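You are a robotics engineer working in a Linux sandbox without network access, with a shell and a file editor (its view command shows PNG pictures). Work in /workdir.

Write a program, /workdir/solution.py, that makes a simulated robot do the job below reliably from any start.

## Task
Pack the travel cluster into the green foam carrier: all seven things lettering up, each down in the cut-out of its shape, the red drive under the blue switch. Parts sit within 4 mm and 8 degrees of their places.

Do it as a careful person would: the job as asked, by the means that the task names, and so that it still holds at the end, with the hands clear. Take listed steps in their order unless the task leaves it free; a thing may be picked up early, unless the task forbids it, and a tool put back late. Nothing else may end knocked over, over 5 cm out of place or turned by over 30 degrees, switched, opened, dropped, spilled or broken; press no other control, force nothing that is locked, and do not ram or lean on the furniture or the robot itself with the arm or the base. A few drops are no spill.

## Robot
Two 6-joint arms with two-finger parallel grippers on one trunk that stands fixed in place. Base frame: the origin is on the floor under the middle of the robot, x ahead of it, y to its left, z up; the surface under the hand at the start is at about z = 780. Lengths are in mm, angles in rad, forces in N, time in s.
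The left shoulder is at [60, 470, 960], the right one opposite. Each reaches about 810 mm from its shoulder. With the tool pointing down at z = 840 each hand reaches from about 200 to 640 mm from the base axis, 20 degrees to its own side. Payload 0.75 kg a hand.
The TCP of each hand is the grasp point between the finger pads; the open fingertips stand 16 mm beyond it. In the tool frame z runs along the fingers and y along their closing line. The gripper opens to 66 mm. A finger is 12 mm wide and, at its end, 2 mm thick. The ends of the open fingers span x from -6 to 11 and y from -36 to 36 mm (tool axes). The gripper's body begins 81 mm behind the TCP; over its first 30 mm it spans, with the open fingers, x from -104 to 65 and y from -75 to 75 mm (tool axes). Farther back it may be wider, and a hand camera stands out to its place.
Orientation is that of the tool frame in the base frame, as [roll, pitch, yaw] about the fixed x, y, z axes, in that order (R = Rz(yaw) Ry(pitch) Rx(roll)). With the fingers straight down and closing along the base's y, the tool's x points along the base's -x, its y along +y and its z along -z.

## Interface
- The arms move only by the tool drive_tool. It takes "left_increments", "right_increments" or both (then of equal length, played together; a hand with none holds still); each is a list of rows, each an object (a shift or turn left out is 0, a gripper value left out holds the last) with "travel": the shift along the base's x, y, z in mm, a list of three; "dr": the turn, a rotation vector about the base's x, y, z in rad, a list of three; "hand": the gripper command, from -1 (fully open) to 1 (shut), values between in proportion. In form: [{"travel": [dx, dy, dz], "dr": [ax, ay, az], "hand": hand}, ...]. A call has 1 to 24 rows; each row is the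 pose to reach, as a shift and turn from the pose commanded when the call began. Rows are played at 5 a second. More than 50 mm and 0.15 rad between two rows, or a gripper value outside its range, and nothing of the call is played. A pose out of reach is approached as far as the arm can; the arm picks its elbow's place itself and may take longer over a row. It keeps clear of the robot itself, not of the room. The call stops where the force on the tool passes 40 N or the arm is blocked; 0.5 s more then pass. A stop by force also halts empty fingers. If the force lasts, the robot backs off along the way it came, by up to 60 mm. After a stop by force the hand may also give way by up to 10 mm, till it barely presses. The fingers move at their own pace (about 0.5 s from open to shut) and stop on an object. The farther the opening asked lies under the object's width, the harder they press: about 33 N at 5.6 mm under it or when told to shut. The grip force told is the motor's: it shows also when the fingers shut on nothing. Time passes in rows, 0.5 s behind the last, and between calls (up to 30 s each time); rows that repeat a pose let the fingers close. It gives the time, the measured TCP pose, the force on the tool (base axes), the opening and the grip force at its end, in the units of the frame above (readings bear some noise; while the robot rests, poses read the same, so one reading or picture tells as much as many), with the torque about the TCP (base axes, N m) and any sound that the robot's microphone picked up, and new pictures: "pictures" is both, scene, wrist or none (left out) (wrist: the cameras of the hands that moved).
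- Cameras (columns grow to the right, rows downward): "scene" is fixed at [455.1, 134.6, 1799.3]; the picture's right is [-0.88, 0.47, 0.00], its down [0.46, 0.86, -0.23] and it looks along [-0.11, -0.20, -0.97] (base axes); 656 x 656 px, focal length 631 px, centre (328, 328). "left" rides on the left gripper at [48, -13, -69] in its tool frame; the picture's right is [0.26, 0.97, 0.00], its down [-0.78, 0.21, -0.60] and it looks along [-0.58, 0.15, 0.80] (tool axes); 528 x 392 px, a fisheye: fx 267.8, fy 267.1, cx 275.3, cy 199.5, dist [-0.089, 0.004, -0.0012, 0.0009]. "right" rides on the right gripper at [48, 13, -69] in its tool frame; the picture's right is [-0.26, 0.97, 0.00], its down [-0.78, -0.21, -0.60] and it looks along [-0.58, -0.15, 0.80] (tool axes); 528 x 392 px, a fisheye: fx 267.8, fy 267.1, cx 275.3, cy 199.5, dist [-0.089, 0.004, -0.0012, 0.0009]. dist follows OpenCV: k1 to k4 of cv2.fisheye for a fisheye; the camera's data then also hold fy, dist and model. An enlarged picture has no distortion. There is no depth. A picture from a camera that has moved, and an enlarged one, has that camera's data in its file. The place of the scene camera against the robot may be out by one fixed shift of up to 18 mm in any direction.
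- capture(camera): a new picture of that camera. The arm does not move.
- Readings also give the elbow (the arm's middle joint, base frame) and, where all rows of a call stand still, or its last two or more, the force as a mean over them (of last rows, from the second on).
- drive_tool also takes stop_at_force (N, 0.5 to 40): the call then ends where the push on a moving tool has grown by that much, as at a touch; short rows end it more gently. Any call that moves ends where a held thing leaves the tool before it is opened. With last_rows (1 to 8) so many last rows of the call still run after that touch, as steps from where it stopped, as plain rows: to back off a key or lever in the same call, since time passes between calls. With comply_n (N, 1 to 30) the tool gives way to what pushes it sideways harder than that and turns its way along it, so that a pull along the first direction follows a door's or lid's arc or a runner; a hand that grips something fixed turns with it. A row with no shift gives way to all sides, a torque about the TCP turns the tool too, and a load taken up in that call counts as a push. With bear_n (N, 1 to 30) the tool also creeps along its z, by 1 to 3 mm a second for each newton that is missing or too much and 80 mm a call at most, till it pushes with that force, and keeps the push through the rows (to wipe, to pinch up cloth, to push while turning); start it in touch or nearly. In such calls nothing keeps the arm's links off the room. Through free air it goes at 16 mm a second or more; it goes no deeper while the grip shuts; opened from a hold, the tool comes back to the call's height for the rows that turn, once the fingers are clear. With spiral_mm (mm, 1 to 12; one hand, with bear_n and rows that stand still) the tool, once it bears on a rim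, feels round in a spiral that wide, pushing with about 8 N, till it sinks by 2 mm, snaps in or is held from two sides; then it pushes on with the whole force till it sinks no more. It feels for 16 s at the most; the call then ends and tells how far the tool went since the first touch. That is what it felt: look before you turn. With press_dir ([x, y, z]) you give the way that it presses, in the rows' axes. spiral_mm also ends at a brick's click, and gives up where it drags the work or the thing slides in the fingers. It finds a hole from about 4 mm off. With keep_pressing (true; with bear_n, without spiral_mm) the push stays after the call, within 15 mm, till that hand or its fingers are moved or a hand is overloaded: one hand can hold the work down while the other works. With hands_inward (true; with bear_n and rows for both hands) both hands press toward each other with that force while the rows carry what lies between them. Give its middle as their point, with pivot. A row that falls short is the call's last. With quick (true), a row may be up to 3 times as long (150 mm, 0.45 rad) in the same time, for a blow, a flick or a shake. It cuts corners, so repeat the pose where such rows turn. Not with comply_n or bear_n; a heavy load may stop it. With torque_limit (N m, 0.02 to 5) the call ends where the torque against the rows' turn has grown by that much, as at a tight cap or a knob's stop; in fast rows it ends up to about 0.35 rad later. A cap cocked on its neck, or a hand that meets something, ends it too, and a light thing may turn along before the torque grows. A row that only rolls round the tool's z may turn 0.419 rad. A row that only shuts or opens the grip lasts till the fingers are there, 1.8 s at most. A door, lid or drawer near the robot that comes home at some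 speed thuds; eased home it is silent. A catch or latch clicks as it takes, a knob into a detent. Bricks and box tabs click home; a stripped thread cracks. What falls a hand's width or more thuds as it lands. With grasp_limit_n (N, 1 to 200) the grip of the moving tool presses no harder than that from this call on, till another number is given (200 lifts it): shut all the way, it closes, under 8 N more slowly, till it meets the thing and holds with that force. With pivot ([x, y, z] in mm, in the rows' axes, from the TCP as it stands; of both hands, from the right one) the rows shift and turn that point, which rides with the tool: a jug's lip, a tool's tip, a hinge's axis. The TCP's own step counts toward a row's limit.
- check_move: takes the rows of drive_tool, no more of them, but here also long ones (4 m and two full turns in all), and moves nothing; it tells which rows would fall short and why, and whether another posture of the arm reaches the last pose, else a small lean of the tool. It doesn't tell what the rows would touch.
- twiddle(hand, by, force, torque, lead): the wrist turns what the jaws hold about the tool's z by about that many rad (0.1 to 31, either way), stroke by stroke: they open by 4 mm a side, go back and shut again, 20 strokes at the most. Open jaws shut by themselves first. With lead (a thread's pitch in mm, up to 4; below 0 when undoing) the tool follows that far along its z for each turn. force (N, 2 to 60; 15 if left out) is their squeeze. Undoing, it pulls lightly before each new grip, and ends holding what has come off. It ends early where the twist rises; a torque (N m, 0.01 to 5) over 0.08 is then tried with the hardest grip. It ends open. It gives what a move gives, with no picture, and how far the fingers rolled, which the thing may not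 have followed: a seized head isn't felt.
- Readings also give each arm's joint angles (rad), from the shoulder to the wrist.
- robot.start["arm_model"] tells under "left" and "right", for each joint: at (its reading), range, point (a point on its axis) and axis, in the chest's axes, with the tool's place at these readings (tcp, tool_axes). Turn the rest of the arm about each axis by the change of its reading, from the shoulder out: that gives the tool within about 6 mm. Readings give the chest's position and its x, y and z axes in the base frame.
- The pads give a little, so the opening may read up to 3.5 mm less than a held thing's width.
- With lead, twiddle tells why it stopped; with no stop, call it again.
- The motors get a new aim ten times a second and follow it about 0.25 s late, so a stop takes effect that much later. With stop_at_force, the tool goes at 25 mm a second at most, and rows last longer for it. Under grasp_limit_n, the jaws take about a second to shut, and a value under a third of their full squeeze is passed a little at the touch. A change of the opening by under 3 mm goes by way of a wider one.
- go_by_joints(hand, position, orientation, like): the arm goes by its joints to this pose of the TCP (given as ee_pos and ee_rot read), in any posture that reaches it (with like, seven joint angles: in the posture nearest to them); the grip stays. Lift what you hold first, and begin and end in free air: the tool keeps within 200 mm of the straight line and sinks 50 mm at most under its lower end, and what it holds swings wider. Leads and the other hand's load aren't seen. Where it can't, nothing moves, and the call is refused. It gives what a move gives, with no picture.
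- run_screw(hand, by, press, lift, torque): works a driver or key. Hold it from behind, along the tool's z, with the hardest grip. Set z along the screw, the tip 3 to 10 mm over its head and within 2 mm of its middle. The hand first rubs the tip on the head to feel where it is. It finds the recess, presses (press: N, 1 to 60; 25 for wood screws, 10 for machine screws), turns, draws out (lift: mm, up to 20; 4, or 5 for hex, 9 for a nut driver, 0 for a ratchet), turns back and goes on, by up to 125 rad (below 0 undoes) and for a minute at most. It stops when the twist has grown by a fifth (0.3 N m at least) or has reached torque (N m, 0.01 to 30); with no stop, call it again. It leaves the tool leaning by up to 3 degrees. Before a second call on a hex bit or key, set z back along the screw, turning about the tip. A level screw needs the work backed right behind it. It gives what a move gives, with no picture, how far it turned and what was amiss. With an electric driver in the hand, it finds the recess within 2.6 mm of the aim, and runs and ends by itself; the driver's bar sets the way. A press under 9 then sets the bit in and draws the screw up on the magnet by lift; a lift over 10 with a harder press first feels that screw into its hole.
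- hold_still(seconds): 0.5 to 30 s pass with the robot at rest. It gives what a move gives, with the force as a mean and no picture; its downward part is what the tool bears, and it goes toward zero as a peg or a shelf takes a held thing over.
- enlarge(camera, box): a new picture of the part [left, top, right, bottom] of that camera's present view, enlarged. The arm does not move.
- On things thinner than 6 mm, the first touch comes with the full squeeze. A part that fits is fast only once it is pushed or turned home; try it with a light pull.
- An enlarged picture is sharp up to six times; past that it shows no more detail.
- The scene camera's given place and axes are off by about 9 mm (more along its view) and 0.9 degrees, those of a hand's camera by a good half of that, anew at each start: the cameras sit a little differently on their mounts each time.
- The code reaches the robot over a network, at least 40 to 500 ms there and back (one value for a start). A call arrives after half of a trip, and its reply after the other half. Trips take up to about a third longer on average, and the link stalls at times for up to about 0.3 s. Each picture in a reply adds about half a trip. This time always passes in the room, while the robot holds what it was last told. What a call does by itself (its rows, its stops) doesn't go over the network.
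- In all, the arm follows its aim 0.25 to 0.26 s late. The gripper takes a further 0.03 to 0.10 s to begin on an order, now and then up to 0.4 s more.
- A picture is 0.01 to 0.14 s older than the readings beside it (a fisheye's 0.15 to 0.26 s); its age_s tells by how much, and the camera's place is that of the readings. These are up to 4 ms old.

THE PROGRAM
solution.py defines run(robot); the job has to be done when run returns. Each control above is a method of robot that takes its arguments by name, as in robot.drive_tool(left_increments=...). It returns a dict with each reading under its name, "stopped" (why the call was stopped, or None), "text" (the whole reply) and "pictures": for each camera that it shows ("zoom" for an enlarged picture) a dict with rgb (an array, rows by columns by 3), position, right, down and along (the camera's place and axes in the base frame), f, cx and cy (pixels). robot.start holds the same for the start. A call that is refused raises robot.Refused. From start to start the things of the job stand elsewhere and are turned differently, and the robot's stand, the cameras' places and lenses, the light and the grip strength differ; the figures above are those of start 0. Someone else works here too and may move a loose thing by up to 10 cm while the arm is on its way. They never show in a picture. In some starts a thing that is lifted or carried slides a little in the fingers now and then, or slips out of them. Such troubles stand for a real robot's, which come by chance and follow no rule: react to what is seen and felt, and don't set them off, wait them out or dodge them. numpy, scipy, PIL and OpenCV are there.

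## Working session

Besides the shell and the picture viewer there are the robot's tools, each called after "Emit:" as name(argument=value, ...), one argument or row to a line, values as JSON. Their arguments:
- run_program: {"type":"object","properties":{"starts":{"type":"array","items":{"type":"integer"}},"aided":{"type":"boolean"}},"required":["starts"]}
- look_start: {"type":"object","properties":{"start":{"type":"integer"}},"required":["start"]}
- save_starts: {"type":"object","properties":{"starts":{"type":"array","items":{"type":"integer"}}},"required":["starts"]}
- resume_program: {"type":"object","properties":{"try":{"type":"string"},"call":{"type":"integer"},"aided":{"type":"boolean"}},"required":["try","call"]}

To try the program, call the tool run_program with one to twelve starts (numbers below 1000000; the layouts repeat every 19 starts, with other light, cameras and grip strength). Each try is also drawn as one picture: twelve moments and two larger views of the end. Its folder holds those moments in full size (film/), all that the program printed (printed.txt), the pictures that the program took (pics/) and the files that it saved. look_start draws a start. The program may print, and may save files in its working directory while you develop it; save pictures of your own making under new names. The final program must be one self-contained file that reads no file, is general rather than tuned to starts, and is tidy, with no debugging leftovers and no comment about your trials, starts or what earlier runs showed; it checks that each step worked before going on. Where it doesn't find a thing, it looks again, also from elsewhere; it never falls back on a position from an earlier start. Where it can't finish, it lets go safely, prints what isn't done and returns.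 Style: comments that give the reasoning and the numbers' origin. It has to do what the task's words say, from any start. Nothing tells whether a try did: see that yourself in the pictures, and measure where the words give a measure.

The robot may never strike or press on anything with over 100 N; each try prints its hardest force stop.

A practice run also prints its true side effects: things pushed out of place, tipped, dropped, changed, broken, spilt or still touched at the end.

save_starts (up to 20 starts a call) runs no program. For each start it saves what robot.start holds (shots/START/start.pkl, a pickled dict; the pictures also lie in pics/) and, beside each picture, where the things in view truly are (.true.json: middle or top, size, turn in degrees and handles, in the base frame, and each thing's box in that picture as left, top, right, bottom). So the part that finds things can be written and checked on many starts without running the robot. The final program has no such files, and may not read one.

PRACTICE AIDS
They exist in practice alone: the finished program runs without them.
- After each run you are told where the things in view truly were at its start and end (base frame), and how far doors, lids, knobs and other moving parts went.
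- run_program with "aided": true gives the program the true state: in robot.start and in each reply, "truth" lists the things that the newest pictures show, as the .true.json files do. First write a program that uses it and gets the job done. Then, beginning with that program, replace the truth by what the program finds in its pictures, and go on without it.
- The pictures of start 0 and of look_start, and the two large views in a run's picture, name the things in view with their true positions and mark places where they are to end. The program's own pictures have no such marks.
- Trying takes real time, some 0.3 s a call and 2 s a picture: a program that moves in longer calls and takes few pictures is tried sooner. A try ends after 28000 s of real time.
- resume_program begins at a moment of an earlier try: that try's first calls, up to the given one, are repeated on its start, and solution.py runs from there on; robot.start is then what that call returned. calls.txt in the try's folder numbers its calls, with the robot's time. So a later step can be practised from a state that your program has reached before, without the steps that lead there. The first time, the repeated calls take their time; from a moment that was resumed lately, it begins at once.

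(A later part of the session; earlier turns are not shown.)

Emit:
run_program(
  starts=[0,2,3,6,7,10,15,18],
)

```text
start 0: the program ran to its end; ended at 149 s after 64 calls; force stops 0; side effects: none; picture: runs/023_start0/film.png
truly, at the start (base frame, mm): green foam carrier middle [469.0, 111.0, 797.0], turned -2.0 degrees; red pocket drive middle [340.0, -190.0, 788.0], turned -48.0 degrees; blue pocket switch middle [460.0, 279.0, 791.0], turned -14.0 degrees; white slim node middle [304.0, 297.0, 791.0], turned 165.0 degrees; white slim node middle [500.0, -141.0, 791.0], turned -161.0 degrees; orange battery middle [467.0, -384.0, 792.0], turned -35.0 degrees; black charger middle [337.0, -331.0, 794.0], turned -118.0 degrees; yellow puck aerial middle [398.0, -53.0, 791.0], turned 153.0 degrees; foam wedge middle [556.0, -313.0, 789.0], turned -90.0 degrees; router lead usb plug middle [715.0, -140.0, 784.0], turned 37.0 degrees
truly, at the end (base frame, mm): green foam carrier middle [469.0, 111.0, 797.0], turned -2.0 degrees; red pocket drive middle [340.0, -190.0, 788.0], turned -48.0 degrees; blue pocket switch middle [460.0, 279.0, 791.0], turned -14.0 degrees; white slim node middle [304.0, 297.0, 791.0], turned 166.0 degrees; white slim node middle [499.0, -145.0, 791.0], turned 19.0 degrees; orange battery middle [467.0, -384.0, 792.0], turned -35.0 degrees; black charger middle [337.0, -331.0, 794.0], turned -118.0 degrees; yellow puck aerial middle [398.0, -53.0, 791.0], turned 153.0 degrees
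truly, parts that move: charge level button slides from 0 (shut) to 1 (open) mm: -0 at the start, -0 to -0 on the way, -0 at the end
a finger has met something on its way down
test over: nothing odd seen
Not packed: red drive, blue switch, white node, white node, orange battery, black charger, yellow aerial

start 2: the program crashed; ended at 67 s after 26 calls; force stops 0; side effects: tv charger is still touched; picture: runs/023_start2/film.png
truly, at the start (base frame, mm): green foam carrier middle [457.0, 110.0, 797.0], turned 1.0 degrees; red pocket drive middle [354.0, -248.0, 788.0], turned -90.0 degrees; blue pocket switch middle [481.0, 328.0, 791.0], turned 15.0 degrees; white slim node middle [336.0, 308.0, 791.0], turned -56.0 degrees; white slim node middle [320.0, -131.0, 791.0], turned 159.0 degrees; orange battery middle [432.0, -341.0, 792.0], turned -20.0 degrees; black charger middle [457.0, -49.0, 794.0], turned 25.0 degrees; yellow puck aerial middle [579.0, -130.0, 791.0], turned -20.0 degrees; foam wedge middle [556.0, -313.0, 789.0], turned -90.0 degrees
truly, at the end (base frame, mm): green foam carrier middle [457.0, 110.0, 797.0], turned 1.0 degrees; red pocket drive middle [354.0, -248.0, 788.0], turned -90.0 degrees; blue pocket switch middle [481.0, 328.0, 791.0], turned 15.0 degrees; white slim node middle [336.0, 308.0, 791.0], turned -56.0 degrees; white slim node middle [320.0, -131.0, 791.0], turned 159.0 degrees; orange battery middle [432.0, -341.0, 792.0], turned -20.0 degrees; black charger middle [447.0, -92.0, 835.0], turned -160.0 degrees; yellow puck aerial middle [579.0, -130.0, 791.0], turned -20.0 degrees; foam wedge middle [556.0, -313.0, 789.0], turned -90.0 degrees; router lead usb plug middle [715.0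, -140.0, 784.0], turned 37.0 degrees; thin foam sliver middle [620.0, -365.0, 781.0], turned -90.0 degrees; router power lead middle [735.0, -378.0, 796.0]; power bank middle [825.0, 80.0, 788.0], turned -90.0 degrees; charge level button middle [830.0, 80.0, 798.0], slid to -0.0 (shut 0.0, open 1.0)
truly, parts that move: charge level button slides from 0 (shut) to 1 (open) mm: -0 at the start, -0 to -0 on the way, -0 at the end
Traceback (most recent call last):
  File "solution.py", line 1865, in run
    job.work()
    ~~~~~~~~^^
  File "solution.py", line 1982, in _work2
    job.calibrate(); Job.calibrate = lambda job: None
    ~~~~~~~~~~~~~^^
  File "solution.py", line 1979, in _cal2
    _upset(job, kind, side)
    ~~~~~~^^^^^^^^^^^^^^^^^
  File "solution.py", line 1967, in _upset
    n = sum(job.planner.setbacks.values()); job.attempt(st)
                                            ~~~~~~~~~~~^^^^
  File "solution.py", line 1921, in g
    r = f(self, *a, **k)
  File "solution.py", line 1827, in attempt
    self.carry(step)
    ~~~~~~~~~~^^^^^^
  File "solution.py", line 1773, in carry
    self.set_down(arm, step.spot[None])
    ~~~~~~~~~~~~~^^^^^^^^^^^^^^^^^^^^^^
  File "solution.py", line 1689, in set_down
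    self.see_load(arm, arm.look())
    ~~~~~~~~~~~~~^^^^^^^^^^^^^^^^^
  File "solution.py", line 1592, in see_load
    still = np.sum(lettering(view, arm.load, arm.pose @ arm.held) * arm.mark) > 0.85
                   ~~~~~~~~~^^^^^^^^^^^^^^^^^^^^^^^^^^^^^^^^^^^^^
  File "solution.py", line 622, in lettering
    return unit(top_detail(view, kind, at)[0])
                ~~~~~~~~~~^^^^^^^^^^^^^^^^
  File "solution.py", line 617, in top_detail
    return sample(detail, pixels)[0], sample(view.clear, pixels)[0] > 0.99
           ~~~~~~^^^^^^^^^^^^^^^^
  File "solution.py", line 269, in sample
    return cv2.remap(image, pixels[..., 0], pixels[..., 1], cv2.INTER_LINEAR)
           ~~~~~~~~~^^^^^^^^^^^^^^^^^^^^^^^^^^^^^^^^^^^^^^^^^^^^^^^^^^^^^^^^^
cv2.error: OpenCV(4.12.0) /io/opencv/modules/imgproc/src/imgwarp.cpp:1703: error: (-215:Assertion failed) !_map1.empty() in function 'remap'

start 3: the program ran to its end; ended at 101 s after 44 calls; force stops 0; side effects: none; picture: runs/023_start3/film.png
truly, at the start (base frame, mm): green foam carrier middle [415.0, -45.0, 797.0], turned -90.0 degrees; red pocket drive middle [290.0, -171.0, 788.0], turned 81.0 degrees; blue pocket switch middle [500.0, 222.0, 791.0], turned 2.0 degrees; white slim node middle [329.0, 229.0, 791.0], turned 90.0 degrees; white slim node middle [530.0, -295.0, 791.0], turned -1.0 degrees; orange battery middle [357.0, -500.0, 792.0], turned -160.0 degrees; black charger middle [582.0, -116.0, 794.0], turned 119.0 degrees; yellow puck aerial middle [373.0, -371.0, 791.0], turned 141.0 degrees; foam wedge middle [556.0, -413.0, 789.0], turned -90.0 degrees; router lead usb plug middle [715.0, -240.0, 784.0], turned 37.0 degrees
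truly, at the end (base frame, mm): green foam carrier middle [415.0, -45.0, 797.0], turned -90.0 degrees; red pocket drive middle [290.0, -171.0, 788.0], turned 81.0 degrees; blue pocket switch middle [496.0, 218.0, 791.0], turned -5.0 degrees; white slim node middle [329.0, 229.0, 791.0], turned 90.0 degrees; white slim node middle [530.0, -295.0, 791.0], turned -1.0 degrees; orange battery middle [357.0, -500.0, 792.0], turned -160.0 degrees; black charger middle [582.0, -116.0, 794.0], turned 119.0 degrees; yellow puck aerial middle [373.0, -371.0, 791.0], turned 141.0 degrees
truly, parts that move: charge level button slides from 0 (shut) to 1 (open) mm: -0 at the start, -0 to -0 on the way, -0 at the end
the left arm was stopped: stopped in row 7 (left hand): the held thing left the tool; the commanded pose is now the measured one
test over: nothing odd seen
Not packed: red drive, blue switch, white node, white node, orange battery, black charger, yellow aerial

start 6: the program crashed; ended at 73 s after 26 calls; force stops 0; side effects: tv battery is still touched; picture: runs/023_start6/film.png
truly, at the start (base frame, mm): green foam carrier middle [440.0, 234.0, 797.0], turned -179.0 degrees; red pocket drive middle [308.0, 65.0, 788.0], turned -118.0 degrees; blue pocket switch middle [443.0, 395.0, 791.0], turned -131.0 degrees; white slim node middle [294.0, 404.0, 791.0], turned 122.0 degrees; white slim node middle [350.0, -45.0, 791.0], turned 108.0 degrees; orange battery middle [466.0, 69.0, 792.0], turned 25.0 degrees; black charger middle [447.0, -223.0, 794.0], turned 35.0 degrees; yellow puck aerial middle [313.0, -362.0, 791.0], turned 43.0 degrees; foam wedge middle [556.0, -263.0, 789.0], turned -90.0 degrees; router lead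 usb plug middle [715.0, -90.0, 784.0], turned 37.0 degrees
truly, at the end (base frame, mm): green foam carrier middle [440.0, 234.0, 797.0], turned -179.0 degrees; red pocket drive middle [308.0, 65.0, 788.0], turned -118.0 degrees; blue pocket switch middle [443.0, 395.0, 791.0], turned -131.0 degrees; white slim node middle [294.0, 404.0, 791.0], turned 122.0 degrees; white slim node middle [350.0, -45.0, 791.0], turned 108.0 degrees; orange battery middle [466.0, 74.0, 842.0], turned -35.0 degrees; black charger middle [447.0, -223.0, 794.0], turned 35.0 degrees; yellow puck aerial middle [313.0, -362.0, 791.0], turned 43.0 degrees; router lead usb plug middle [715.0, -90.0, 784.0], turned 37.0 degrees; foam wedge middle [556.0, -263.0, 789.0], turned -90.0 degrees; power bank middle [825.0, 130.0, 788.0], turned -90.0 degrees; charge level button middle [830.0, 130.0, 798.0], slid to -0.0 (shut 0.0, open 1.0)
truly, parts that move: charge level button slides from 0 (shut) to 1 (open) mm: -0 at the start, -0 to -0 on the way, -0 at the end
Traceback (most recent call last):
  File "solution.py", line 1865, in run
    job.work()
    ~~~~~~~~^^
  File "solution.py", line 1982, in _work2
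    job.calibrate(); Job.calibrate = lambda job: None
    ~~~~~~~~~~~~~^^
  File "solution.py", line 1979, in _cal2
    _upset(job, kind, side)
    ~~~~~~^^^^^^^^^^^^^^^^^
  File "solution.py", line 1967, in _upset
    n = sum(job.planner.setbacks.values()); job.attempt(st)
                                            ~~~~~~~~~~~^^^^
  File "solution.py", line 1921, in g
    r = f(self, *a, **k)
  File "solution.py", line 1827, in attempt
    self.carry(step)
    ~~~~~~~~~~^^^^^^
  File "solution.py", line 1773, in carry
    self.set_down(arm, step.spot[None])
    ~~~~~~~~~~~~~^^^^^^^^^^^^^^^^^^^^^^
  File "solution.py", line 1689, in set_down
    self.see_load(arm, arm.look())
    ~~~~~~~~~~~~~^^^^^^^^^^^^^^^^^
  File "solution.py", line 1592, in see_load
    still = np.sum(lettering(view, arm.load, arm.pose @ arm.held) * arm.mark) > 0.85
                   ~~~~~~~~~^^^^^^^^^^^^^^^^^^^^^^^^^^^^^^^^^^^^^
  File "solution.py", line 622, in lettering
    return unit(top_detail(view, kind, at)[0])
                ~~~~~~~~~~^^^^^^^^^^^^^^^^
  File "solution.py", line 617, in top_detail
    return sample(detail, pixels)[0], sample(view.clear, pixels)[0] > 0.99
           ~~~~~~^^^^^^^^^^^^^^^^
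  File "solution.py", line 269, in sample
    return cv2.remap(image, pixels[..., 0], pixels[..., 1], cv2.INTER_LINEAR)
           ~~~~~~~~~^^^^^^^^^^^^^^^^^^^^^^^^^^^^^^^^^^^^^^^^^^^^^^^^^^^^^^^^^
cv2.error: OpenCV(4.12.0) /io/opencv/modules/imgproc/src/imgwarp.cpp:1703: error: (-215:Assertion failed) !_map1.empty() in function 'remap'

start 7: the program crashed; ended at 67 s after 24 calls; force stops 0; side effects: tv aerial is still touched; picture: runs/023_start7/film.png
truly, at the start (base frame, mm): green foam carrier middle [527.0, 67.0, 797.0], turned -34.0 degrees; red pocket drive middle [389.0, -188.0, 788.0], turned 67.0 degrees; blue pocket switch middle [512.0, 312.0, 791.0], turned 106.0 degrees; white slim node middle [377.0, 308.0, 791.0], turned 105.0 degrees; white slim node middle [554.0, -194.0, 791.0], turned -20.0 degrees; orange battery middle [438.0, -402.0, 792.0], turned -55.0 degrees; black charger middle [348.0, -362.0, 794.0], turned 41.0 degrees; yellow puck aerial middle [305.0, -187.0, 791.0], turned 161.0 degrees; foam wedge middle [556.0, -313.0, 789.0], turned -90.0 degrees; router lead usb plug middle [715.0, -140.0, 784.0], turned 37.0 degrees
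truly, at the end (base frame, mm): green foam carrier middle [527.0, 67.0, 797.0], turned -34.0 degrees; red pocket drive middle [389.0, -188.0, 788.0], turned 67.0 degrees; blue pocket switch middle [512.0, 312.0, 791.0], turned 106.0 degrees; white slim node middle [377.0, 308.0, 791.0], turned 105.0 degrees; white slim node middle [554.0, -194.0, 791.0], turned -20.0 degrees; orange battery middle [438.0, -402.0, 792.0], turned -55.0 degrees; black charger middle [348.0, -362.0, 794.0], turned 41.0 degrees; yellow puck aerial middle [304.0, -199.0, 825.0], turned 30.0 degrees; foam wedge middle [556.0, -313.0, 789.0], turned -90.0 degrees; router lead usb plug middle [715.0, -140.0, 784.0], turned 37.0 degrees
Traceback (most recent call last):
  File "solution.py", line 1865, in run
    job.work()
    ~~~~~~~~^^
  File "solution.py", line 1982, in _work2
    job.calibrate(); Job.calibrate = lambda job: None
    ~~~~~~~~~~~~~^^
  File "solution.py", line 1979, in _cal2
    _upset(job, kind, side)
    ~~~~~~^^^^^^^^^^^^^^^^^
  File "solution.py", line 1967, in _upset
    n = sum(job.planner.setbacks.values()); job.attempt(st)
                                            ~~~~~~~~~~~^^^^
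  File "solution.py", line 1921, in g
    r = f(self, *a, **k)
  File "solution.py", line 1827, in attempt
    self.carry(step)
    ~~~~~~~~~~^^^^^^
  File "solution.py", line 1773, in carry
    self.set_down(arm, step.spot[None])
    ~~~~~~~~~~~~~^^^^^^^^^^^^^^^^^^^^^^
  File "solution.py", line 1689, in set_down
    self.see_load(arm, arm.look())
    ~~~~~~~~~~~~~^^^^^^^^^^^^^^^^^
  File "solution.py", line 1592, in see_load
    still = np.sum(lettering(view, arm.load, arm.pose @ arm.held) * arm.mark) > 0.85
                   ~~~~~~~~~^^^^^^^^^^^^^^^^^^^^^^^^^^^^^^^^^^^^^
  File "solution.py", line 622, in lettering
    return unit(top_detail(view, kind, at)[0])
                ~~~~~~~~~~^^^^^^^^^^^^^^^^
  File "solution.py", line 617, in top_detail
    return sample(detail, pixels)[0], sample(view.clear, pixels)[0] > 0.99
           ~~~~~~^^^^^^^^^^^^^^^^
  File "solution.py", line 269, in sample
    return cv2.remap(image, pixels[..., 0], pixels[..., 1], cv2.INTER_LINEAR)
           ~~~~~~~~~^^^^^^^^^^^^^^^^^^^^^^^^^^^^^^^^^^^^^^^^^^^^^^^^^^^^^^^^^
cv2.error: OpenCV(4.12.0) /io/opencv/modules/imgproc/src/imgwarp.cpp:1703: error: (-215:Assertion failed) !_map1.empty() in function 'remap'

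start 10: the program crashed; ended at 66 s after 25 calls; force stops 0; side effects: tv node1 is still touched; tv node1 does not stay where it was left; picture: runs/023_start10/film.png
truly, at the start (base frame, mm): green foam carrier middle [376.0, 142.0, 797.0], turned -89.0 degrees; red pocket drive middle [327.0, -323.0, 788.0], turned -176.0 degrees; blue pocket switch middle [464.0, 400.0, 791.0], turned 130.0 degrees; white slim node middle [295.0, 397.0, 791.0], turned -159.0 degrees; white slim node middle [534.0, -39.0, 791.0], turned 55.0 degrees; orange battery middle [449.0, -174.0, 792.0], turned -160.0 degrees; black charger middle [453.0, -333.0, 794.0], turned -163.0 degrees; yellow puck aerial middle [335.0, -151.0, 791.0], turned 143.0 degrees; foam wedge middle [556.0, -213.0, 789.0], turned -90.0 degrees; router lead usb plug middle [715.0, -40.0, 784.0], turned 37.0 degrees
truly, at the end (base frame, mm): green foam carrier middle [376.0, 142.0, 797.0], turned -89.0 degrees; red pocket drive middle [327.0, -323.0, 788.0], turned -176.0 degrees; blue pocket switch middle [464.0, 400.0, 791.0], turned 130.0 degrees; white slim node middle [295.0, 397.0, 791.0], turned -159.0 degrees; white slim node middle [530.0, -54.0, 846.0], turned -131.0 degrees; orange battery middle [449.0, -174.0, 792.0], turned -160.0 degrees; black charger middle [453.0, -333.0, 794.0], turned -163.0 degrees; yellow puck aerial middle [335.0, -151.0, 791.0], turned 143.0 degrees; foam wedge middle [556.0, -213.0, 789.0], turned -90.0 degrees; router lead usb plug middle [715.0, -40.0, 784.0], turned 37.0 degrees; thin foam sliver middle [620.0, -265.0, 781.0], turned -90.0 degrees; router power lead middle [735.0, -278.0, 796.0]; power bank middle [825.0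, 180.0, 788.0], turned -90.0 degrees; charge level button middle [830.0, 180.0, 798.0], slid to -0.0 (shut 0.0, open 1.0)
truly, parts that move: charge level button slides from 0 (shut) to 1 (open) mm: -0 at the start, -0 to -0 on the way, -0 at the end
Traceback (most recent call last):
  File "solution.py", line 1865, in run
    job.work()
    ~~~~~~~~^^
  File "solution.py", line 1982, in _work2
    job.calibrate(); Job.calibrate = lambda job: None
    ~~~~~~~~~~~~~^^
  File "solution.py", line 1979, in _cal2
    _upset(job, kind, side)
    ~~~~~~^^^^^^^^^^^^^^^^^
  File "solution.py", line 1967, in _upset
    n = sum(job.planner.setbacks.values()); job.attempt(st)
                                            ~~~~~~~~~~~^^^^
  File "solution.py", line 1921, in g
    r = f(self, *a, **k)
  File "solution.py", line 1827, in attempt
    self.carry(step)
    ~~~~~~~~~~^^^^^^
  File "solution.py", line 1773, in carry
    self.set_down(arm, step.spot[None])
    ~~~~~~~~~~~~~^^^^^^^^^^^^^^^^^^^^^^
  File "solution.py", line 1689, in set_down
    self.see_load(arm, arm.look())
    ~~~~~~~~~~~~~^^^^^^^^^^^^^^^^^
  File "solution.py", line 1592, in see_load
    still = np.sum(lettering(view, arm.load, arm.pose @ arm.held) * arm.mark) > 0.85
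                   ~~~~~~~~~^^^^^^^^^^^^^^^^^^^^^^^^^^^^^^^^^^^^^
  File "solution.py", line 622, in lettering
    return unit(top_detail(view, kind, at)[0])
                ~~~~~~~~~~^^^^^^^^^^^^^^^^
  File "solution.py", line 617, in top_detail
    return sample(detail, pixels)[0], sample(view.clear, pixels)[0] > 0.99
           ~~~~~~^^^^^^^^^^^^^^^^
  File "solution.py", line 269, in sample
    return cv2.remap(image, pixels[..., 0], pixels[..., 1], cv2.INTER_LINEAR)
           ~~~~~~~~~^^^^^^^^^^^^^^^^^^^^^^^^^^^^^^^^^^^^^^^^^^^^^^^^^^^^^^^^^
cv2.error: OpenCV(4.12.0) /io/opencv/modules/imgproc/src/imgwarp.cpp:1703: error: (-215:Assertion failed) !_map1.empty() in function 'remap'

start 15: the program ran to its end; ended at 105 s after 47 calls; force stops 0; side effects: none; picture: runs/023_start15/film.png
truly, at the start (base frame, mm): green foam carrier middle [443.0, -27.0, 797.0], turned -85.0 degrees; red pocket drive middle [302.0, -321.0, 788.0], turned 114.0 degrees; blue pocket switch middle [336.0, 220.0, 791.0], turned -132.0 degrees; white slim node middle [284.0, 89.0, 791.0], turned -96.0 degrees; white slim node middle [480.0, -509.0, 791.0], turned 85.0 degrees; orange battery middle [473.0, -288.0, 792.0], turned 70.0 degrees; black charger middle [368.0, -432.0, 794.0], turned 49.0 degrees; yellow puck aerial middle [293.0, -53.0, 791.0], turned 161.0 degrees; foam wedge middle [556.0, -413.0, 789.0], turned -90.0 degrees
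truly, at the end (base frame, mm): green foam carrier middle [443.0, -27.0, 797.0], turned -85.0 degrees; red pocket drive middle [307.0, -321.0, 788.0], turned 113.0 degrees; blue pocket switch middle [336.0, 220.0, 791.0], turned -132.0 degrees; white slim node middle [284.0, 89.0, 791.0], turned -96.0 degrees; white slim node middle [480.0, -509.0, 791.0], turned 85.0 degrees; orange battery middle [473.0, -288.0, 792.0], turned 70.0 degrees; black charger middle [368.0, -432.0, 794.0], turned 49.0 degrees; yellow puck aerial middle [293.0, -53.0, 791.0], turned 161.0 degrees
truly, parts that move: charge level button slides from 0 (shut) to 1 (open) mm: -0 at the start, -0 to -0 on the way, -0 at the end
the red drive doesn't sit well in the fingers
test over: nothing odd seen
Not packed: red drive, blue switch, white node, white node, orange battery, black charger, yellow aerial

start 18: the program crashed; ended at 61 s after 23 calls; force stops 0; side effects: tv battery is still touched; picture: runs/023_start18/film.png
truly, at the start (base frame, mm): green foam carrier middle [441.0, -62.0, 797.0], turned -2.0 degrees; red pocket drive middle [314.0, -248.0, 788.0], turned -42.0 degrees; blue pocket switch middle [444.0, 232.0, 791.0], turned 74.0 degrees; white slim node middle [448.0, 114.0, 791.0], turned -42.0 degrees; white slim node middle [524.0, -313.0, 791.0], turned -55.0 degrees; orange battery middle [354.0, -387.0, 792.0], turned -155.0 degrees; black charger middle [601.0, -310.0, 794.0], turned -86.0 degrees; yellow puck aerial middle [460.0, -520.0, 791.0], turned -94.0 degrees; foam wedge middle [556.0, -413.0, 789.0], turned -90.0 degrees
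truly, at the end (base frame, mm): green foam carrier middle [441.0, -62.0, 797.0], turned -2.0 degrees; red pocket drive middle [314.0, -248.0, 788.0], turned -42.0 degrees; blue pocket switch middle [444.0, 232.0, 791.0], turned 74.0 degrees; white slim node middle [448.0, 114.0, 791.0], turned -42.0 degrees; white slim node middle [524.0, -313.0, 791.0], turned -55.0 degrees; orange battery middle [356.0, -395.0, 862.0], turned 120.0 degrees; black charger middle [601.0, -310.0, 794.0], turned -86.0 degrees; yellow puck aerial middle [460.0, -520.0, 791.0], turned -94.0 degrees; foam wedge middle [556.0, -413.0, 789.0], turned -90.0 degrees; router power lead middle [735.0, -478.0, 796.0]; router lead usb plug middle [715.0, -240.0, 784.0], turned 37.0 degrees
truly, parts that move: charge level button slides from 0 (shut) to 1 (open) mm: -0 at the start, -0 to -0 on the way, -0 at the end
Traceback (most recent call last):
  File "solution.py", line 1865, in run
    job.work()
    ~~~~~~~~^^
  File "solution.py", line 1982, in _work2
    job.calibrate(); Job.calibrate = lambda job: None
    ~~~~~~~~~~~~~^^
  File "solution.py", line 1979, in _cal2
    _upset(job, kind, side)
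    ~~~~~~^^^^^^^^^^^^^^^^^
  File "solution.py", line 1967, in _upset
    n = sum(job.planner.setbacks.values()); job.attempt(st)
                                            ~~~~~~~~~~~^^^^
  File "solution.py", line 1921, in g
    r = f(self, *a, **k)
  File "solution.py", line 1827, in attempt
    self.carry(step)
    ~~~~~~~~~~^^^^^^
  File "solution.py", line 1773, in carry
    self.set_down(arm, step.spot[None])
    ~~~~~~~~~~~~~^^^^^^^^^^^^^^^^^^^^^^
  File "solution.py", line 1689, in set_down
    self.see_load(arm, arm.look())
    ~~~~~~~~~~~~~^^^^^^^^^^^^^^^^^
  File "solution.py", line 1592, in see_load
    still = np.sum(lettering(view, arm.load, arm.pose @ arm.held) * arm.mark) > 0.85
                   ~~~~~~~~~^^^^^^^^^^^^^^^^^^^^^^^^^^^^^^^^^^^^^
  File "solution.py", line 622, in lettering
    return unit(top_detail(view, kind, at)[0])
                ~~~~~~~~~~^^^^^^^^^^^^^^^^
  File "solution.py", line 617, in top_detail
    return sample(detail, pixels)[0], sample(view.clear, pixels)[0] > 0.99
           ~~~~~~^^^^^^^^^^^^^^^^
  File "solution.py", line 269, in sample
    return cv2.remap(image, pixels[..., 0], pixels[..., 1], cv2.INTER_LINEAR)
           ~~~~~~~~~^^^^^^^^^^^^^^^^^^^^^^^^^^^^^^^^^^^^^^^^^^^^^^^^^^^^^^^^^
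cv2.error: OpenCV(4.12.0) /io/opencv/modules/imgproc/src/imgwarp.cpp:1703: error: (-215:Assertion failed) !_map1.empty() in function 'remap'
```

```bash
cd /workdir; for s in 0 3 15; do echo "--- $s"; cut -c1-230 runs/023_start$s/log.txt | grep -vE "^      #.* S " | head -90; done
```

```text
--- 0
    go left [ 224.2  517.  1116. ] miss [-0.4  0.8 -3.5  0.9  0.1 -0. ] open 66.1 
    go right [ 224.2 -517.  1116. ] miss [ 0.9 -0.7 -4.7 -1.   0.   0.1] open 66.1 
    go left [488.7 116.4 980.5] miss [ 2.6 -0.3 12.6 -0.9 -1.   0.2] open 66.1 
      #2 W carrier at [471.4 112.2 813.6] yaw -1.5 tilt 1.4 moved [-17.3  -4.7  -0.4   0.9  -1.1   0.2] q 1.00 360 n1
    go left [ 224.2  517.  1116. ] miss [ -2.3   1.9 -13.4   0.3   1.4   0.2] open 66.1 
    go right [394.3 -12.9 980.5] miss [ 1.2  0.9 14.3  1.  -0.9 -0.1] open 66.1 
      #3 W carrier at [472.1 106.  814.2] yaw -3.5 tilt 0.4 moved [-16.4 -10.8   0.2  -0.    0.4  -1.8] q 1.00 513 n1
    go right [ 224.2 -517.  1116. ] miss [ -1.8  -1.9 -13.4  -0.3   1.4  -0. ] open 66.1 
  shift [-20.   -7.1  -5.3] [(array([-1.4,  0.3, -0.2]), np.float64(0.0), np.float64(0.98)), (array([-0.3, -0.2,  1.8]), np.float64(-0.8), np.float64(0.99))]
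  survey carrier [468.8 109.2] -1.7 [('aerial', 399.0, -56.0, 780.0, 12), ('node', 305.0, 295.0, 780.0, 165), ('charger', 337.0, -331.0, 780.0, 61), ('drive', 340.0, -192.0, 780.0, 131), ('switch', 460.0, 277.0, 780.0, 166), ('bat
  survey carrier [468.8 109.2] -1.7 [('aerial', 399.0, -56.0, 780.0, 12), ('node[80. 38. 22.]', 305.0, 295.0, 780.0, 165), ('charger', 337.0, -331.0, 780.0, 61), ('drive', 340.0, -193.0, 780.0, 130), ('switch', 460.0, 277.0, 780.0
== turn white node [80. 38. 22.] from [304.6 295.1 780. ] to [306. 288.] 23 left lean -35 t=39 cpu=6 mem=178
    go left [226.2 316.2 862. ] miss [ 0.9 -2.2 -6.4 -0.2 -1.2 -0.2] open 53.9 
      #6 W white node[80. 38. 22.] at [302.5 288.8 780.5] yaw 163.9 tilt 0.1 moved [ 0.3  6.6  0.5  0.1 -0.  -1.1] q 1.00 149 n1
        lettered white node True 0.100 vis 1.00
    go left [251.6 303.6 822.4] miss [ 26.2 -14.9 -46.1  -0.2  -1.1  -1.2] open 53.9 
      #7 W white node[80. 38. 22.] at [302.3 289.4 780.1] yaw 163.9 tilt 0.2 moved [ 0.4 -0.4 -0.4  0.2 -0.1  0. ] q 1.00 149 n1
        lettered white node True 0.100 vis 1.00
    go left [251.4 304.1 822. ] miss [ 26.3 -15.5 -44.9  -0.5  -1.2  -1.2] open 53.9 
    go left [251.4 304.1 822. ] miss [ 26.3 -15.5 -44.9  -0.5  -1.2  -1.2] open 53.9 
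    go left [265.7 300.  800.7] miss [ 40.6 -19.7 -66.2  -0.5  -1.2  -1.2] open 53.9 
    go left [265.7 300.  800.7] miss [ 40.3 -19.1 -65.7  -0.4  -1.1  -1.2] open 53.9 T
!! a finger has met something on its way down
    go left [ 224.2  517.  1116. ] miss [ 42.2 -17.6 -62.7   0.4   0.4  -0.8] open 66.1 
    go left [ 224.2  517.  1116. ] miss [-0.3  0.  -0.5 -0.1  0.4 -0.2] open 66.1 
  survey carrier [468.8 109.2] -1.7 [('aerial', 399.0, -56.0, 780.0, 12), ('node', 305.0, 295.0, 780.0, 165), ('charger', 338.0, -331.0, 780.0, 61), ('drive', 340.0, -192.0, 780.0, 130), ('switch', 460.0, 277.0, 780.0, 166), ('bat
!! upset: no step
!! UPSET DONE white node 0 0
  survey carrier [468.8 109.2] -1.7 [('aerial', 399.0, -56.0, 780.0, 12), ('node', 305.0, 295.0, 780.0, 165), ('charger', 338.0, -331.0, 780.0, 61), ('drive', 340.0, -193.0, 780.0, 130), ('switch', 460.0, 277.0, 780.0, 166), ('bat
== relay white node from [304.5 295.1 780. ] to [304.5 295.1] left lean -0 t=84 cpu=11 mem=178
    go left [300.5 296.2 883. ] miss [ 1.9 -2.5  2.6 -0.8 -1.4  0.2] open 53.9 
      #10 W white node at [306.3 296.4 779.1] yaw 164.4 tilt 0.9 moved [-1.4 -1.7 -0.9 -0.6 -0.7 -0.6] q 1.00 149 n1
        lettered white node True 0.154 vis 1.00
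    go left [302.5 297.2 833.1] miss [ 0.   0.3 -1.6  0.2  0.1  0.1] open 53.9 
      #11 W white node at [305.4 296.  779.8] yaw 164.2 tilt 1.2 moved [ 1.1  0.4  0.7 -1.  -0.7 -0.2] q 1.00 149 n1
        lettered white node True 0.177 vis 1.00
    go left [301.5 296.7 807.8] miss [ 1.1 -0.9  0.6  0.3  0.2  0.2] open 53.9 
    go left [300.2 297.8 828.9] miss [ 3.8 -2.8  2.6 -0.6 -0.8  0.3] open 36.8 
      #12 W white node at [301.3 299.  799.6] yaw 163.7 tilt 1.6 moved [ 0.3 -0.4  0.8 -0.1 -0.5 -0.1] q 0.88 102 n1
    go left [299.3 296.8 831.6] miss [-0.3  0.1 -0.9  0.  -0.1  0.1] open 36.8 
      #13 W white node at [305.3 294.7 805.7] yaw 164.8 tilt 0.1 moved [-0.  -0.1  0.  -0.2  0.  -0.1] q 0.87 102 n1
    go left [299.3 296.8 802.6] miss [-0.5  0.2 -3.8  0.1  0.1  0. ] open 36.8 T
    go left [299.  297.2 852. ] miss [ 1.1  0.7  1.7 -0.1  0.1 -0.2] open 49.0 
    go left [ 224.2  517.  1116. ] miss [-2.2  3.  -2.1 -0.3 -1.8  0.4] open 65.8 
  survey carrier [468.8 109.2] -1.7 [('aerial', 399.0, -56.0, 780.0, 12), ('node', 305.0, 295.0, 780.0, 165), ('drive', 340.0, -193.0, 780.0, 131), ('charger', 337.0, -331.0, 780.0, 60), ('switch', 460.0, 277.0, 780.0, 166), ('bat
== relay white node from [ 500.5 -143.5  780. ] to [ 500.5 -143.5] right lean -0 t=125 cpu=16 mem=178
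    go right [ 504.5 -142.2  883. ] miss [ 3.2  2.3 12.6  1.1 -1.1  0. ] open 53.9 
      #15 W white node at [ 501.2 -143.1  779.3] yaw 18.7 tilt 0.8 moved [ 0.8  0.2 -0.7 -0.1 -0.7 -0.3] q 1.00 149 n1
        lettered white node True 0.179 vis 1.00
    go right [ 504.9 -141.8  833.3] miss [-0.6 -0.7 -2.6 -0.2  0.5 -0.2] open 53.9 
      #16 W white node at [ 500.  -142.3  779.3] yaw 18.8 tilt 0.7 moved [-0.6  1.1 -0.  -0.2 -0.6  0.2] q 0.95 142 n1
        lettered white node True 0.200 vis 1.00
    go right [ 503.7 -141.   807.3] miss [ 0.6  0.9 -0.1 -0.  -0.1 -0. ] open 53.9 
    go right [ 502.7 -141.7  828.4] miss [ 2.4  1.8  4.4  0.5 -0.6  0.1] open 36.8 
      #17 W white node at [ 497.7 -144.4  798.3] yaw 18.8 tilt 0.2 moved [ 0.3 -0.8  1.1 -0.  -0.5  0. ] q 0.89 101 n1
    go right [ 497.4 -144.8  832. ] miss [ 1.2 -0.7 -3.   2.1 -2.8 -0.1] open 36.8 
      #18 W white node at [ 499.2 -143.7  806.9] yaw -160.8 tilt 4.0 moved [-0.7  0.5  0.5  0.7 -0.2  0.1] q 0.99 137 n1
    go right [ 496.5 -144.9  831.5] miss [-1.3 -0.4  0.1  0.1 -0.3  0.1] open 36.8 
    go right [ 496.5 -144.9  802.5] miss [-0.2  1.3 -4.5 -0.2  0.4  0.1] open 36.8 T
    go right [ 496.2 -146.8  852.2] miss [ 0.5  0.6  0.5  0.   0.1 -0.1] open 49.0 
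    go right [ 224.2 -517.  1116. ] miss [ -2.5  -2.8 -10.6   0.3  -2.3  -0.1] open 65.8 
  survey carrier [468.8 109.2] -1.7 [('aerial', 399.0, -56.0, 780.0, 12), ('node', 305.0, 295.0, 780.0, 165), ('drive', 340.0, -193.0, 780.0, 131), ('charger', 337.0, -331.0, 780.0, 61), ('switch', 460.0, 277.0, 780.0, 167), ('bat
!! test over: nothing odd seen
!! Not packed: red drive, blue switch, white node, white node, orange battery, black charger, yellow aerial
--- 3
    go left [ 224.3  517.  1116.2] miss [ 0.1 -0.5 -4.9  1.1 -0.  -0.2] open 66.0 
    go right [ 224.1 -517.  1116.2] miss [ 0.2  0.2 -2.9 -0.6 -0.2 -0.1] open 66.0 
    go left [397.6   1.3 980.5] miss [ 0.6 -1.8 16.1 -1.4 -1.2  0.3] open 66.0 
      #2 W carrier at [398.2 -52.5 822.2] yaw -95.5 tilt 4.5 moved [  5.2 -34.5   8.2  -3.   -3.4  -5.5] q 1.00 436 n2
    go left [ 224.3  517.  1116.2] miss [ -1.5   3.1 -13.7   0.7   0.8  -0.2] open 66.0 
    go right [432.6 -47.5 980.5] miss [ 1.4  0.6 13.2  0.6 -0.8  0.1] open 66.0 
      #3 W carrier at [411.9 -43.6 810. ] yaw -89.9 tilt 3.0 moved [ -3.8 -20.8  -4.   -2.4   1.8   0.2] q 0.99 369 n1
    go right [ 224.1 -517.  1116.2] miss [ -1.3  -2.2 -13.8  -0.4   1.2   0.2] open 66.0 
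  shift [-18.2   1.5 -24.1] [(array([4.4, 1. , 5.5]), np.float64(-5.6), np.float64(0.98)), (array([-3. , -0.2, -0.2]), np.float64(4.7), np.float64(0.83))]
  survey carrier [414.5 -46. ] -90.1 [('node', 329.0, 227.0, 780.0, 90), ('drive', 289.0, -173.0, 780.0, 80), ('switch', 500.0, 220.0, 780.0, 2), ('aerial', 372.0, -374.0, 780.0, -10), ('battery', 355.0, -504.0, 780.0, 19), ('char
  survey carrier [414.5 -46. ] -90.1 [('node', 329.0, 227.0, 780.0, 90), ('drive', 289.0, -173.0, 780.0, 80), ('switch[94. 56. 23.]', 500.0, 220.0, 780.0, 2), ('aerial', 372.0, -374.0, 780.0, -8), ('battery', 355.0, -504.0, 780.0,
== turn blue switch [94. 56. 23.] from [500.1 219.6 780. ] to [466. 240.] 68 left lean -35 t=43 cpu=7 mem=182
    go left [412.  216.9 863. ] miss [ 2.5 -3.6  3.9 -0.7 -1.7 -0.1] open 66.0 
      #6 W blue switch[94. 56. 23.] at [501.7 240.3 773.1] yaw 5.8 tilt 4.0 moved [ 2.2 20.6 -6.9  2.5  3.2  3.9] q 0.89 178 n1
        lettered blue switch True 0.091 vis 1.00
    go left [443.3 233.3 816. ] miss [ 2.6 -0.5  2.  -0.1 -0.7  0. ] open 66.0 
      #7 W blue switch[94. 56. 23.] at [498.8 238.2 773.6] yaw 6.4 tilt 3.6 moved [-4.3 -0.7  0.6  3.6  0.3  0.7] q 0.94 195 n1
        lettered blue switch True 0.107 vis 1.00
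    go left [439.5 230.1 816.4] miss [-2.2  0.7 -0.9 -0.1  0.   0. ] open 66.0 
    go left [454.3 231.7 795.1] miss [-0.3  0.3 -0.   0.  -0.1 -0.2] open 66.0 
    go left [456.9 229.8 817.6] miss [ 0.6 -0.8  3.8 -0.3 -0.3  0.2] open 55.8 
      #8 W blue switch[94. 56. 23.] at [499.2 236.  793.4] yaw 6.9 tilt 3.4 moved [-1.9  0.6  0.9  3.3 -0.6  0.7] q 0.99 140 n1
!! the left arm was stopped: stopped in row 7 (left hand): the held thing left the tool; the commanded pose is now the measured one
    go left [430.9 228.4 924. ] miss [ 0.8 -1.7  3.1 -0.5 -0.6  0.3] open 8.2 
    go left [ 224.3  517.  1116.2] miss [ 0.1  1.5 -3.7 -0.  -1.5 -0.1] open 66.0 
  survey carrier [414.5 -46. ] -90.1 [('node', 329.0, 227.0, 780.0, 90), ('drive', 289.0, -173.0, 780.0, 80), ('switch', 494.0, 217.0, 780.0, -2), ('aerial', 372.0, -374.0, 780.0, -7), ('charger', 582.0, -117.0, 780.0, 29), ('batt
!! upset: no step
!! UPSET DONE blue switch 0 0
  survey carrier [414.5 -46. ] -90.1 [('node', 329.0, 227.0, 780.0, 90), ('drive', 289.0, -173.0, 780.0, 80), ('switch', 494.0, 217.0, 780.0, -2), ('aerial', 372.0, -374.0, 780.0, -11), ('charger', 582.0, -117.0, 780.0, 29), ('bat
== relay blue switch from [494.3 217.  780. ] to [494.3 217. ] left lean -0 t=92 cpu=11 mem=182
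    go left [498.5 216.8 884. ] miss [ 1.5 -3.  11.6 -0.7 -1.5 -0.5] open 66.0 
      #11 W blue switch at [491.3 215.3 776.9] yaw -0.7 tilt 1.5 moved [-2.9 -1.8 -3.1 -1.5 -0.2  1.7] q 1.00 195 n1
        lettered blue switch True 0.115 vis 1.00
    go left [495.5 215.9 831.9] miss [ 0.7 -0.5 -0.8  0.1 -0.4  0.2] open 66.0 
      #12 W blue switch at [491.3 216.8 777.1] yaw -0.3 tilt 1.4 moved [ 0.1  0.9  0.3 -1.3 -0.5  0.4] q 0.99 196 n1
        lettered blue switch True 0.105 vis 1.00
    go left [495.4 217.3 806.1] miss [ 1.3  0.6 -0.   0.2 -0.2  0.1] open 66.0 
    go left [494.2 217.1 827.3] miss [ 1.6 -2.3  5.4 -0.6 -0.6 -0.1] open 55.4 
      #13 W blue switch at [490.5 219.1 795.4] yaw 0.1 tilt 0.6 moved [ 0.6 -0.8  1.2 -1.1 -0.1  0.2] q 0.98 189 n1
    go left [496.7 216.6 832.8] miss [ 0.3  1.3 -1.4 -0.1 -0.2  0.2] open 55.4 
    go left [496.7 216.6 803.8] miss [ 1.2  0.7 -2.1 -0.  -0.1  0.1] open 55.4 T
    go left [496.4 217.2 848.1] miss [-0.6 -0.7 -1.1 -0.1  0.2 -0.1] open 66.0 
    go left [ 224.3  517.  1116.2] miss [ -4.1   3.3 -11.1   1.2   0.6  -0. ] open 66.0 
  survey carrier [414.5 -46. ] -90.1 [('node', 329.0, 227.0, 780.0, 90), ('drive', 289.0, -173.0, 780.0, 80), ('switch', 494.0, 217.0, 780.0, -2), ('aerial', 372.0, -374.0, 780.0, -11), ('charger', 582.0, -117.0, 780.0, 29), ('bat
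!! test over: nothing odd seen
!! Not packed: red drive, blue switch, white node, white node, orange battery, black charger, yellow aerial
--- 15
    go left [ 224.3  516.9 1116.1] miss [ 2.   0.5 -8.9  1.5  0.   0.2] open 66.0 
    go right [ 224.1 -517.1 1116.1] miss [ 0.8  0.4 -2.  -0.6  0.3 -0.1] open 66.0 
    go left [394.8  -1.9 980.5] miss [-0.6 -3.2 15.4 -1.  -1.  -0.1] open 66.0 
      #2 W carrier at [433.4 -19.9 813. ] yaw -80.7 tilt 4.9 moved [-13.   16.8  -1.   -4.8  -0.9   3.5] q 1.00 472 n1
    go left [ 224.3  516.9 1116.1] miss [ -1.8   4.4 -13.4   0.6   0.6  -0. ] open 66.0 
    go right [418.  -34.7 980.5] miss [ 1.9  1.  13.8  1.1 -1.1 -0. ] open 66.0 
      #3 W carrier at [450.5 -12.  818.5] yaw -84.4 tilt 4.1 moved [-19.2  34.7   4.5   3.8   1.4  -0.3] q 1.00 492 n2
    go right [ 224.1 -517.1 1116.1] miss [ -1.1  -1.8 -13.8  -0.3   1.1  -0.2] open 66.0 
  shift [ 24.7  16.9 -13.3] [(array([ 4.6, -1.6, -3.5]), np.float64(-2.1), np.float64(0.98)), (array([1.7, 3.7, 0.3]), np.float64(-2.0), np.float64(0.98))]
  survey carrier [442.8 -17.8] -84.1 [('charger', 371.0, -423.0, 780.0, 49), ('drive', 303.0, -313.0, 780.0, 115), ('battery', 475.0, -278.0, 780.0, 70), ('switch', 332.0, 229.0, 780.0, 48), ('node', 281.0, 97.0, 780.0, 85), ('nod
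  survey carrier [442.8 -17.8] -84.1 [('charger', 371.0, -423.0, 780.0, 49), ('drive[72. 44. 16.]', 303.0, -313.0, 780.0, 115), ('switch', 332.0, 229.0, 780.0, 48), ('battery', 475.0, -278.0, 780.0, 70), ('node', 281.0, 97.0, 780.
== turn red drive [72. 44. 16.] from [ 303.4 -312.8  780. ] to [ 306. -320.] 135 right lean -35 t=43 cpu=6 mem=182
    go right [ 270.2 -240.8  859. ] miss [ 0.2  2.1  2.2  0.1 -0.9  0.1] open 60.0 
      #6 W red drive[72. 44. 16.] at [ 297.6 -305.4  771.5] yaw 116.6 tilt 1.4 moved [ 9.1  2.2 -8.5  1.4  0.2  1.8] q 0.98 163 n1
        lettered red drive True 0.101 vis 1.00
    go right [ 275.  -259.5  816. ] miss [-0.1 -0.7 -0.6 -0.3  0.3  0.1] open 60.0 
      #7 W red drive[72. 44. 16.] at [ 296.4 -305.2  771.7] yaw 116.8 tilt 2.2 moved [ 0.7  1.3  0.2  1.8 -1.3  0.2] q 0.92 154 n1
        lettered red drive True 0.131 vis 1.00
    go right [ 280.8 -272.9  794.7] miss [ 0.1  1.2 -0.7 -0.1 -0.3  0.2] open 60.0 
    go right [ 281.4 -274.1  816.5] miss [ 0.2  2.1 -0.9  0.5  0.  -0.1] open 43.2 
      #8 W red drive[72. 44. 16.] at [ 297.  -307.1  794.8] yaw 116.6 tilt 2.4 moved [ 0.1  1.2  0.6  2.  -1.7 -0.6] q 0.99 142 n1
    go right [ 281.4 -275.5  793. ] miss [-0.3 -2.2 -1.7  0.   0.2 -0.6] open 43.2 T
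    go right [ 269.1 -250.9  828.4] miss [ 0.5 -0.1  1.7  0.3 -0.1 -0.1] open 53.0 
!! the red drive doesn't sit well in the fingers
    go right [ 256.9 -225.3  865.3] miss [-1.7 -1.6  0.6 -0.   0.4  0.3] open 61.2 
    go right [ 224.1 -517.1 1116.1] miss [ 0.2 -1.8  0.1  0.7 -0.5 -0.2] open 66.0 
  survey carrier [442.8 -17.8] -84.1 [('charger', 371.0, -423.0, 780.0, 49), ('switch', 332.0, 229.0, 780.0, 48), ('battery', 475.0, -278.0, 780.0, 70), ('node', 281.0, 97.0, 780.0, 85), ('node', 485.0, -498.0, 780.0, 86), ('drive
!! upset: no step
!! UPSET DONE red drive 0 0
  survey carrier [442.8 -17.8] -84.1 [('charger', 371.0, -423.0, 780.0, 49), ('switch', 332.0, 229.0, 780.0, 48), ('battery', 475.0, -278.0, 780.0, 70), ('node', 281.0, 97.0, 780.0, 85), ('drive', 305.0, -312.0, 780.0, 115), ('nod
== relay red drive from [ 305.1 -311.8  780. ] to [ 305.1 -311.8] right lean -0 t=85 cpu=10 mem=182
    go right [ 303.3 -308.   879. ] miss [ 3.8  2.1  0.7 -0.5 -1.2  0.4] open 60.0 
      #11 W red drive at [ 303.5 -312.3  776.5] yaw 115.5 tilt 0.7 moved [ 0.2  1.7 -3.5 -0.4 -0.6  0.3] q 1.00 167 n1
        lettered red drive True 0.117 vis 1.00
    go right [ 301.6 -308.7  826.5] miss [-0.4 -1.9 -2.3  0.1 -0.1  0.1] open 60.0 
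      #12 W red drive at [ 302.9 -311.4  777.9] yaw 115.7 tilt 1.2 moved [ 1.2  0.1  1.5 -0.4 -1.1  0.2] q 0.99 166 n1
        lettered red drive True 0.141 vis 1.00
    go right [ 301.1 -308.   801.9] miss [ 1.2  0.3 -0.2 -0.1  0.4 -0.1] open 60.0 
    go right [ 299.6 -309.   823.6] miss [ 0.9  0.3  1.   0.4 -0.2 -0.1] open 43.0 
      #13 W red drive at [ 301.1 -312.   800.5] yaw 116.3 tilt 1.7 moved [ 0.8  1.2  1.5  0.3 -1.6  0.4] q 1.00 136 n1
    go right [ 303.1 -308.   827.6] miss [-1.6 -1.3 -1.8 -0.1  0.4 -0.3] open 43.0 
    go right [ 303.1 -308.   798.6] miss [-1.   0.2 -2.3  0.1 -0.1 -0. ] open 43.0 T
    go right [ 302.6 -307.3  841.9] miss [-0.2  0.6  2.   0.4 -0.3  0.1] open 55.0 
    go right [ 224.1 -517.1 1116.1] miss [-1.7 -4.  -0.5  1.1 -1.  -0.2] open 66.0 
  survey carrier [442.8 -17.8] -84.1 [('charger', 371.0, -423.0, 780.0, 49), ('switch', 332.0, 229.0, 780.0, 48), ('battery', 475.0, -278.0, 780.0, 70), ('node', 281.0, 97.0, 780.0, 85), ('drive', 305.0, -312.0, 780.0, 115), ('nod
!! test over: nothing odd seen
!! Not packed: red drive, blue switch, white node, white node, orange battery, black charger, yellow aerial
```

```bash
cd /workdir; ls runs/023_start0; sed -n 14,24p runs/023_start0/calls.txt | cut -c1-400; echo; sed -n 20,26p runs/023_start3/calls.txt | cut -c1-300; grep -l "left the tool\|slipped" runs/*/log.txt
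```

```text
calls.txt
clutter.pkl
dbg
film
film.png
log.txt
moves.pkl
pics
printed.txt
solution.py
14 44.4 s drive_tool
15 45.2 s drive_tool
16 45.9 s drive_tool
17 46.9 s drive_tool
18 47.6 s drive_tool
19 48.6 s drive_tool
20 49.4 s drive_tool
21 50.1 s drive_tool
22 51.1 s drive_tool
23 52.1 s drive_tool
24 57.5 s drive_tool

20 54.3 s drive_tool
21 55.5 s drive_tool
22 56.3 s drive_tool
23 58.5 s drive_tool
24 59.7 s drive_tool
25 61.4 s drive_tool
26 66.8 s drive_tool
runs/017_start40/log.txt
runs/018_start43/log.txt
runs/019_start61/log.txt
runs/019_start68/log.txt
runs/019_start70/log.txt
runs/020_start71/log.txt
runs/020_start80/log.txt
runs/020_start83/log.txt
runs/021_start102/log.txt
runs/022_start90/log.txt
runs/023_start3/log.txt
```

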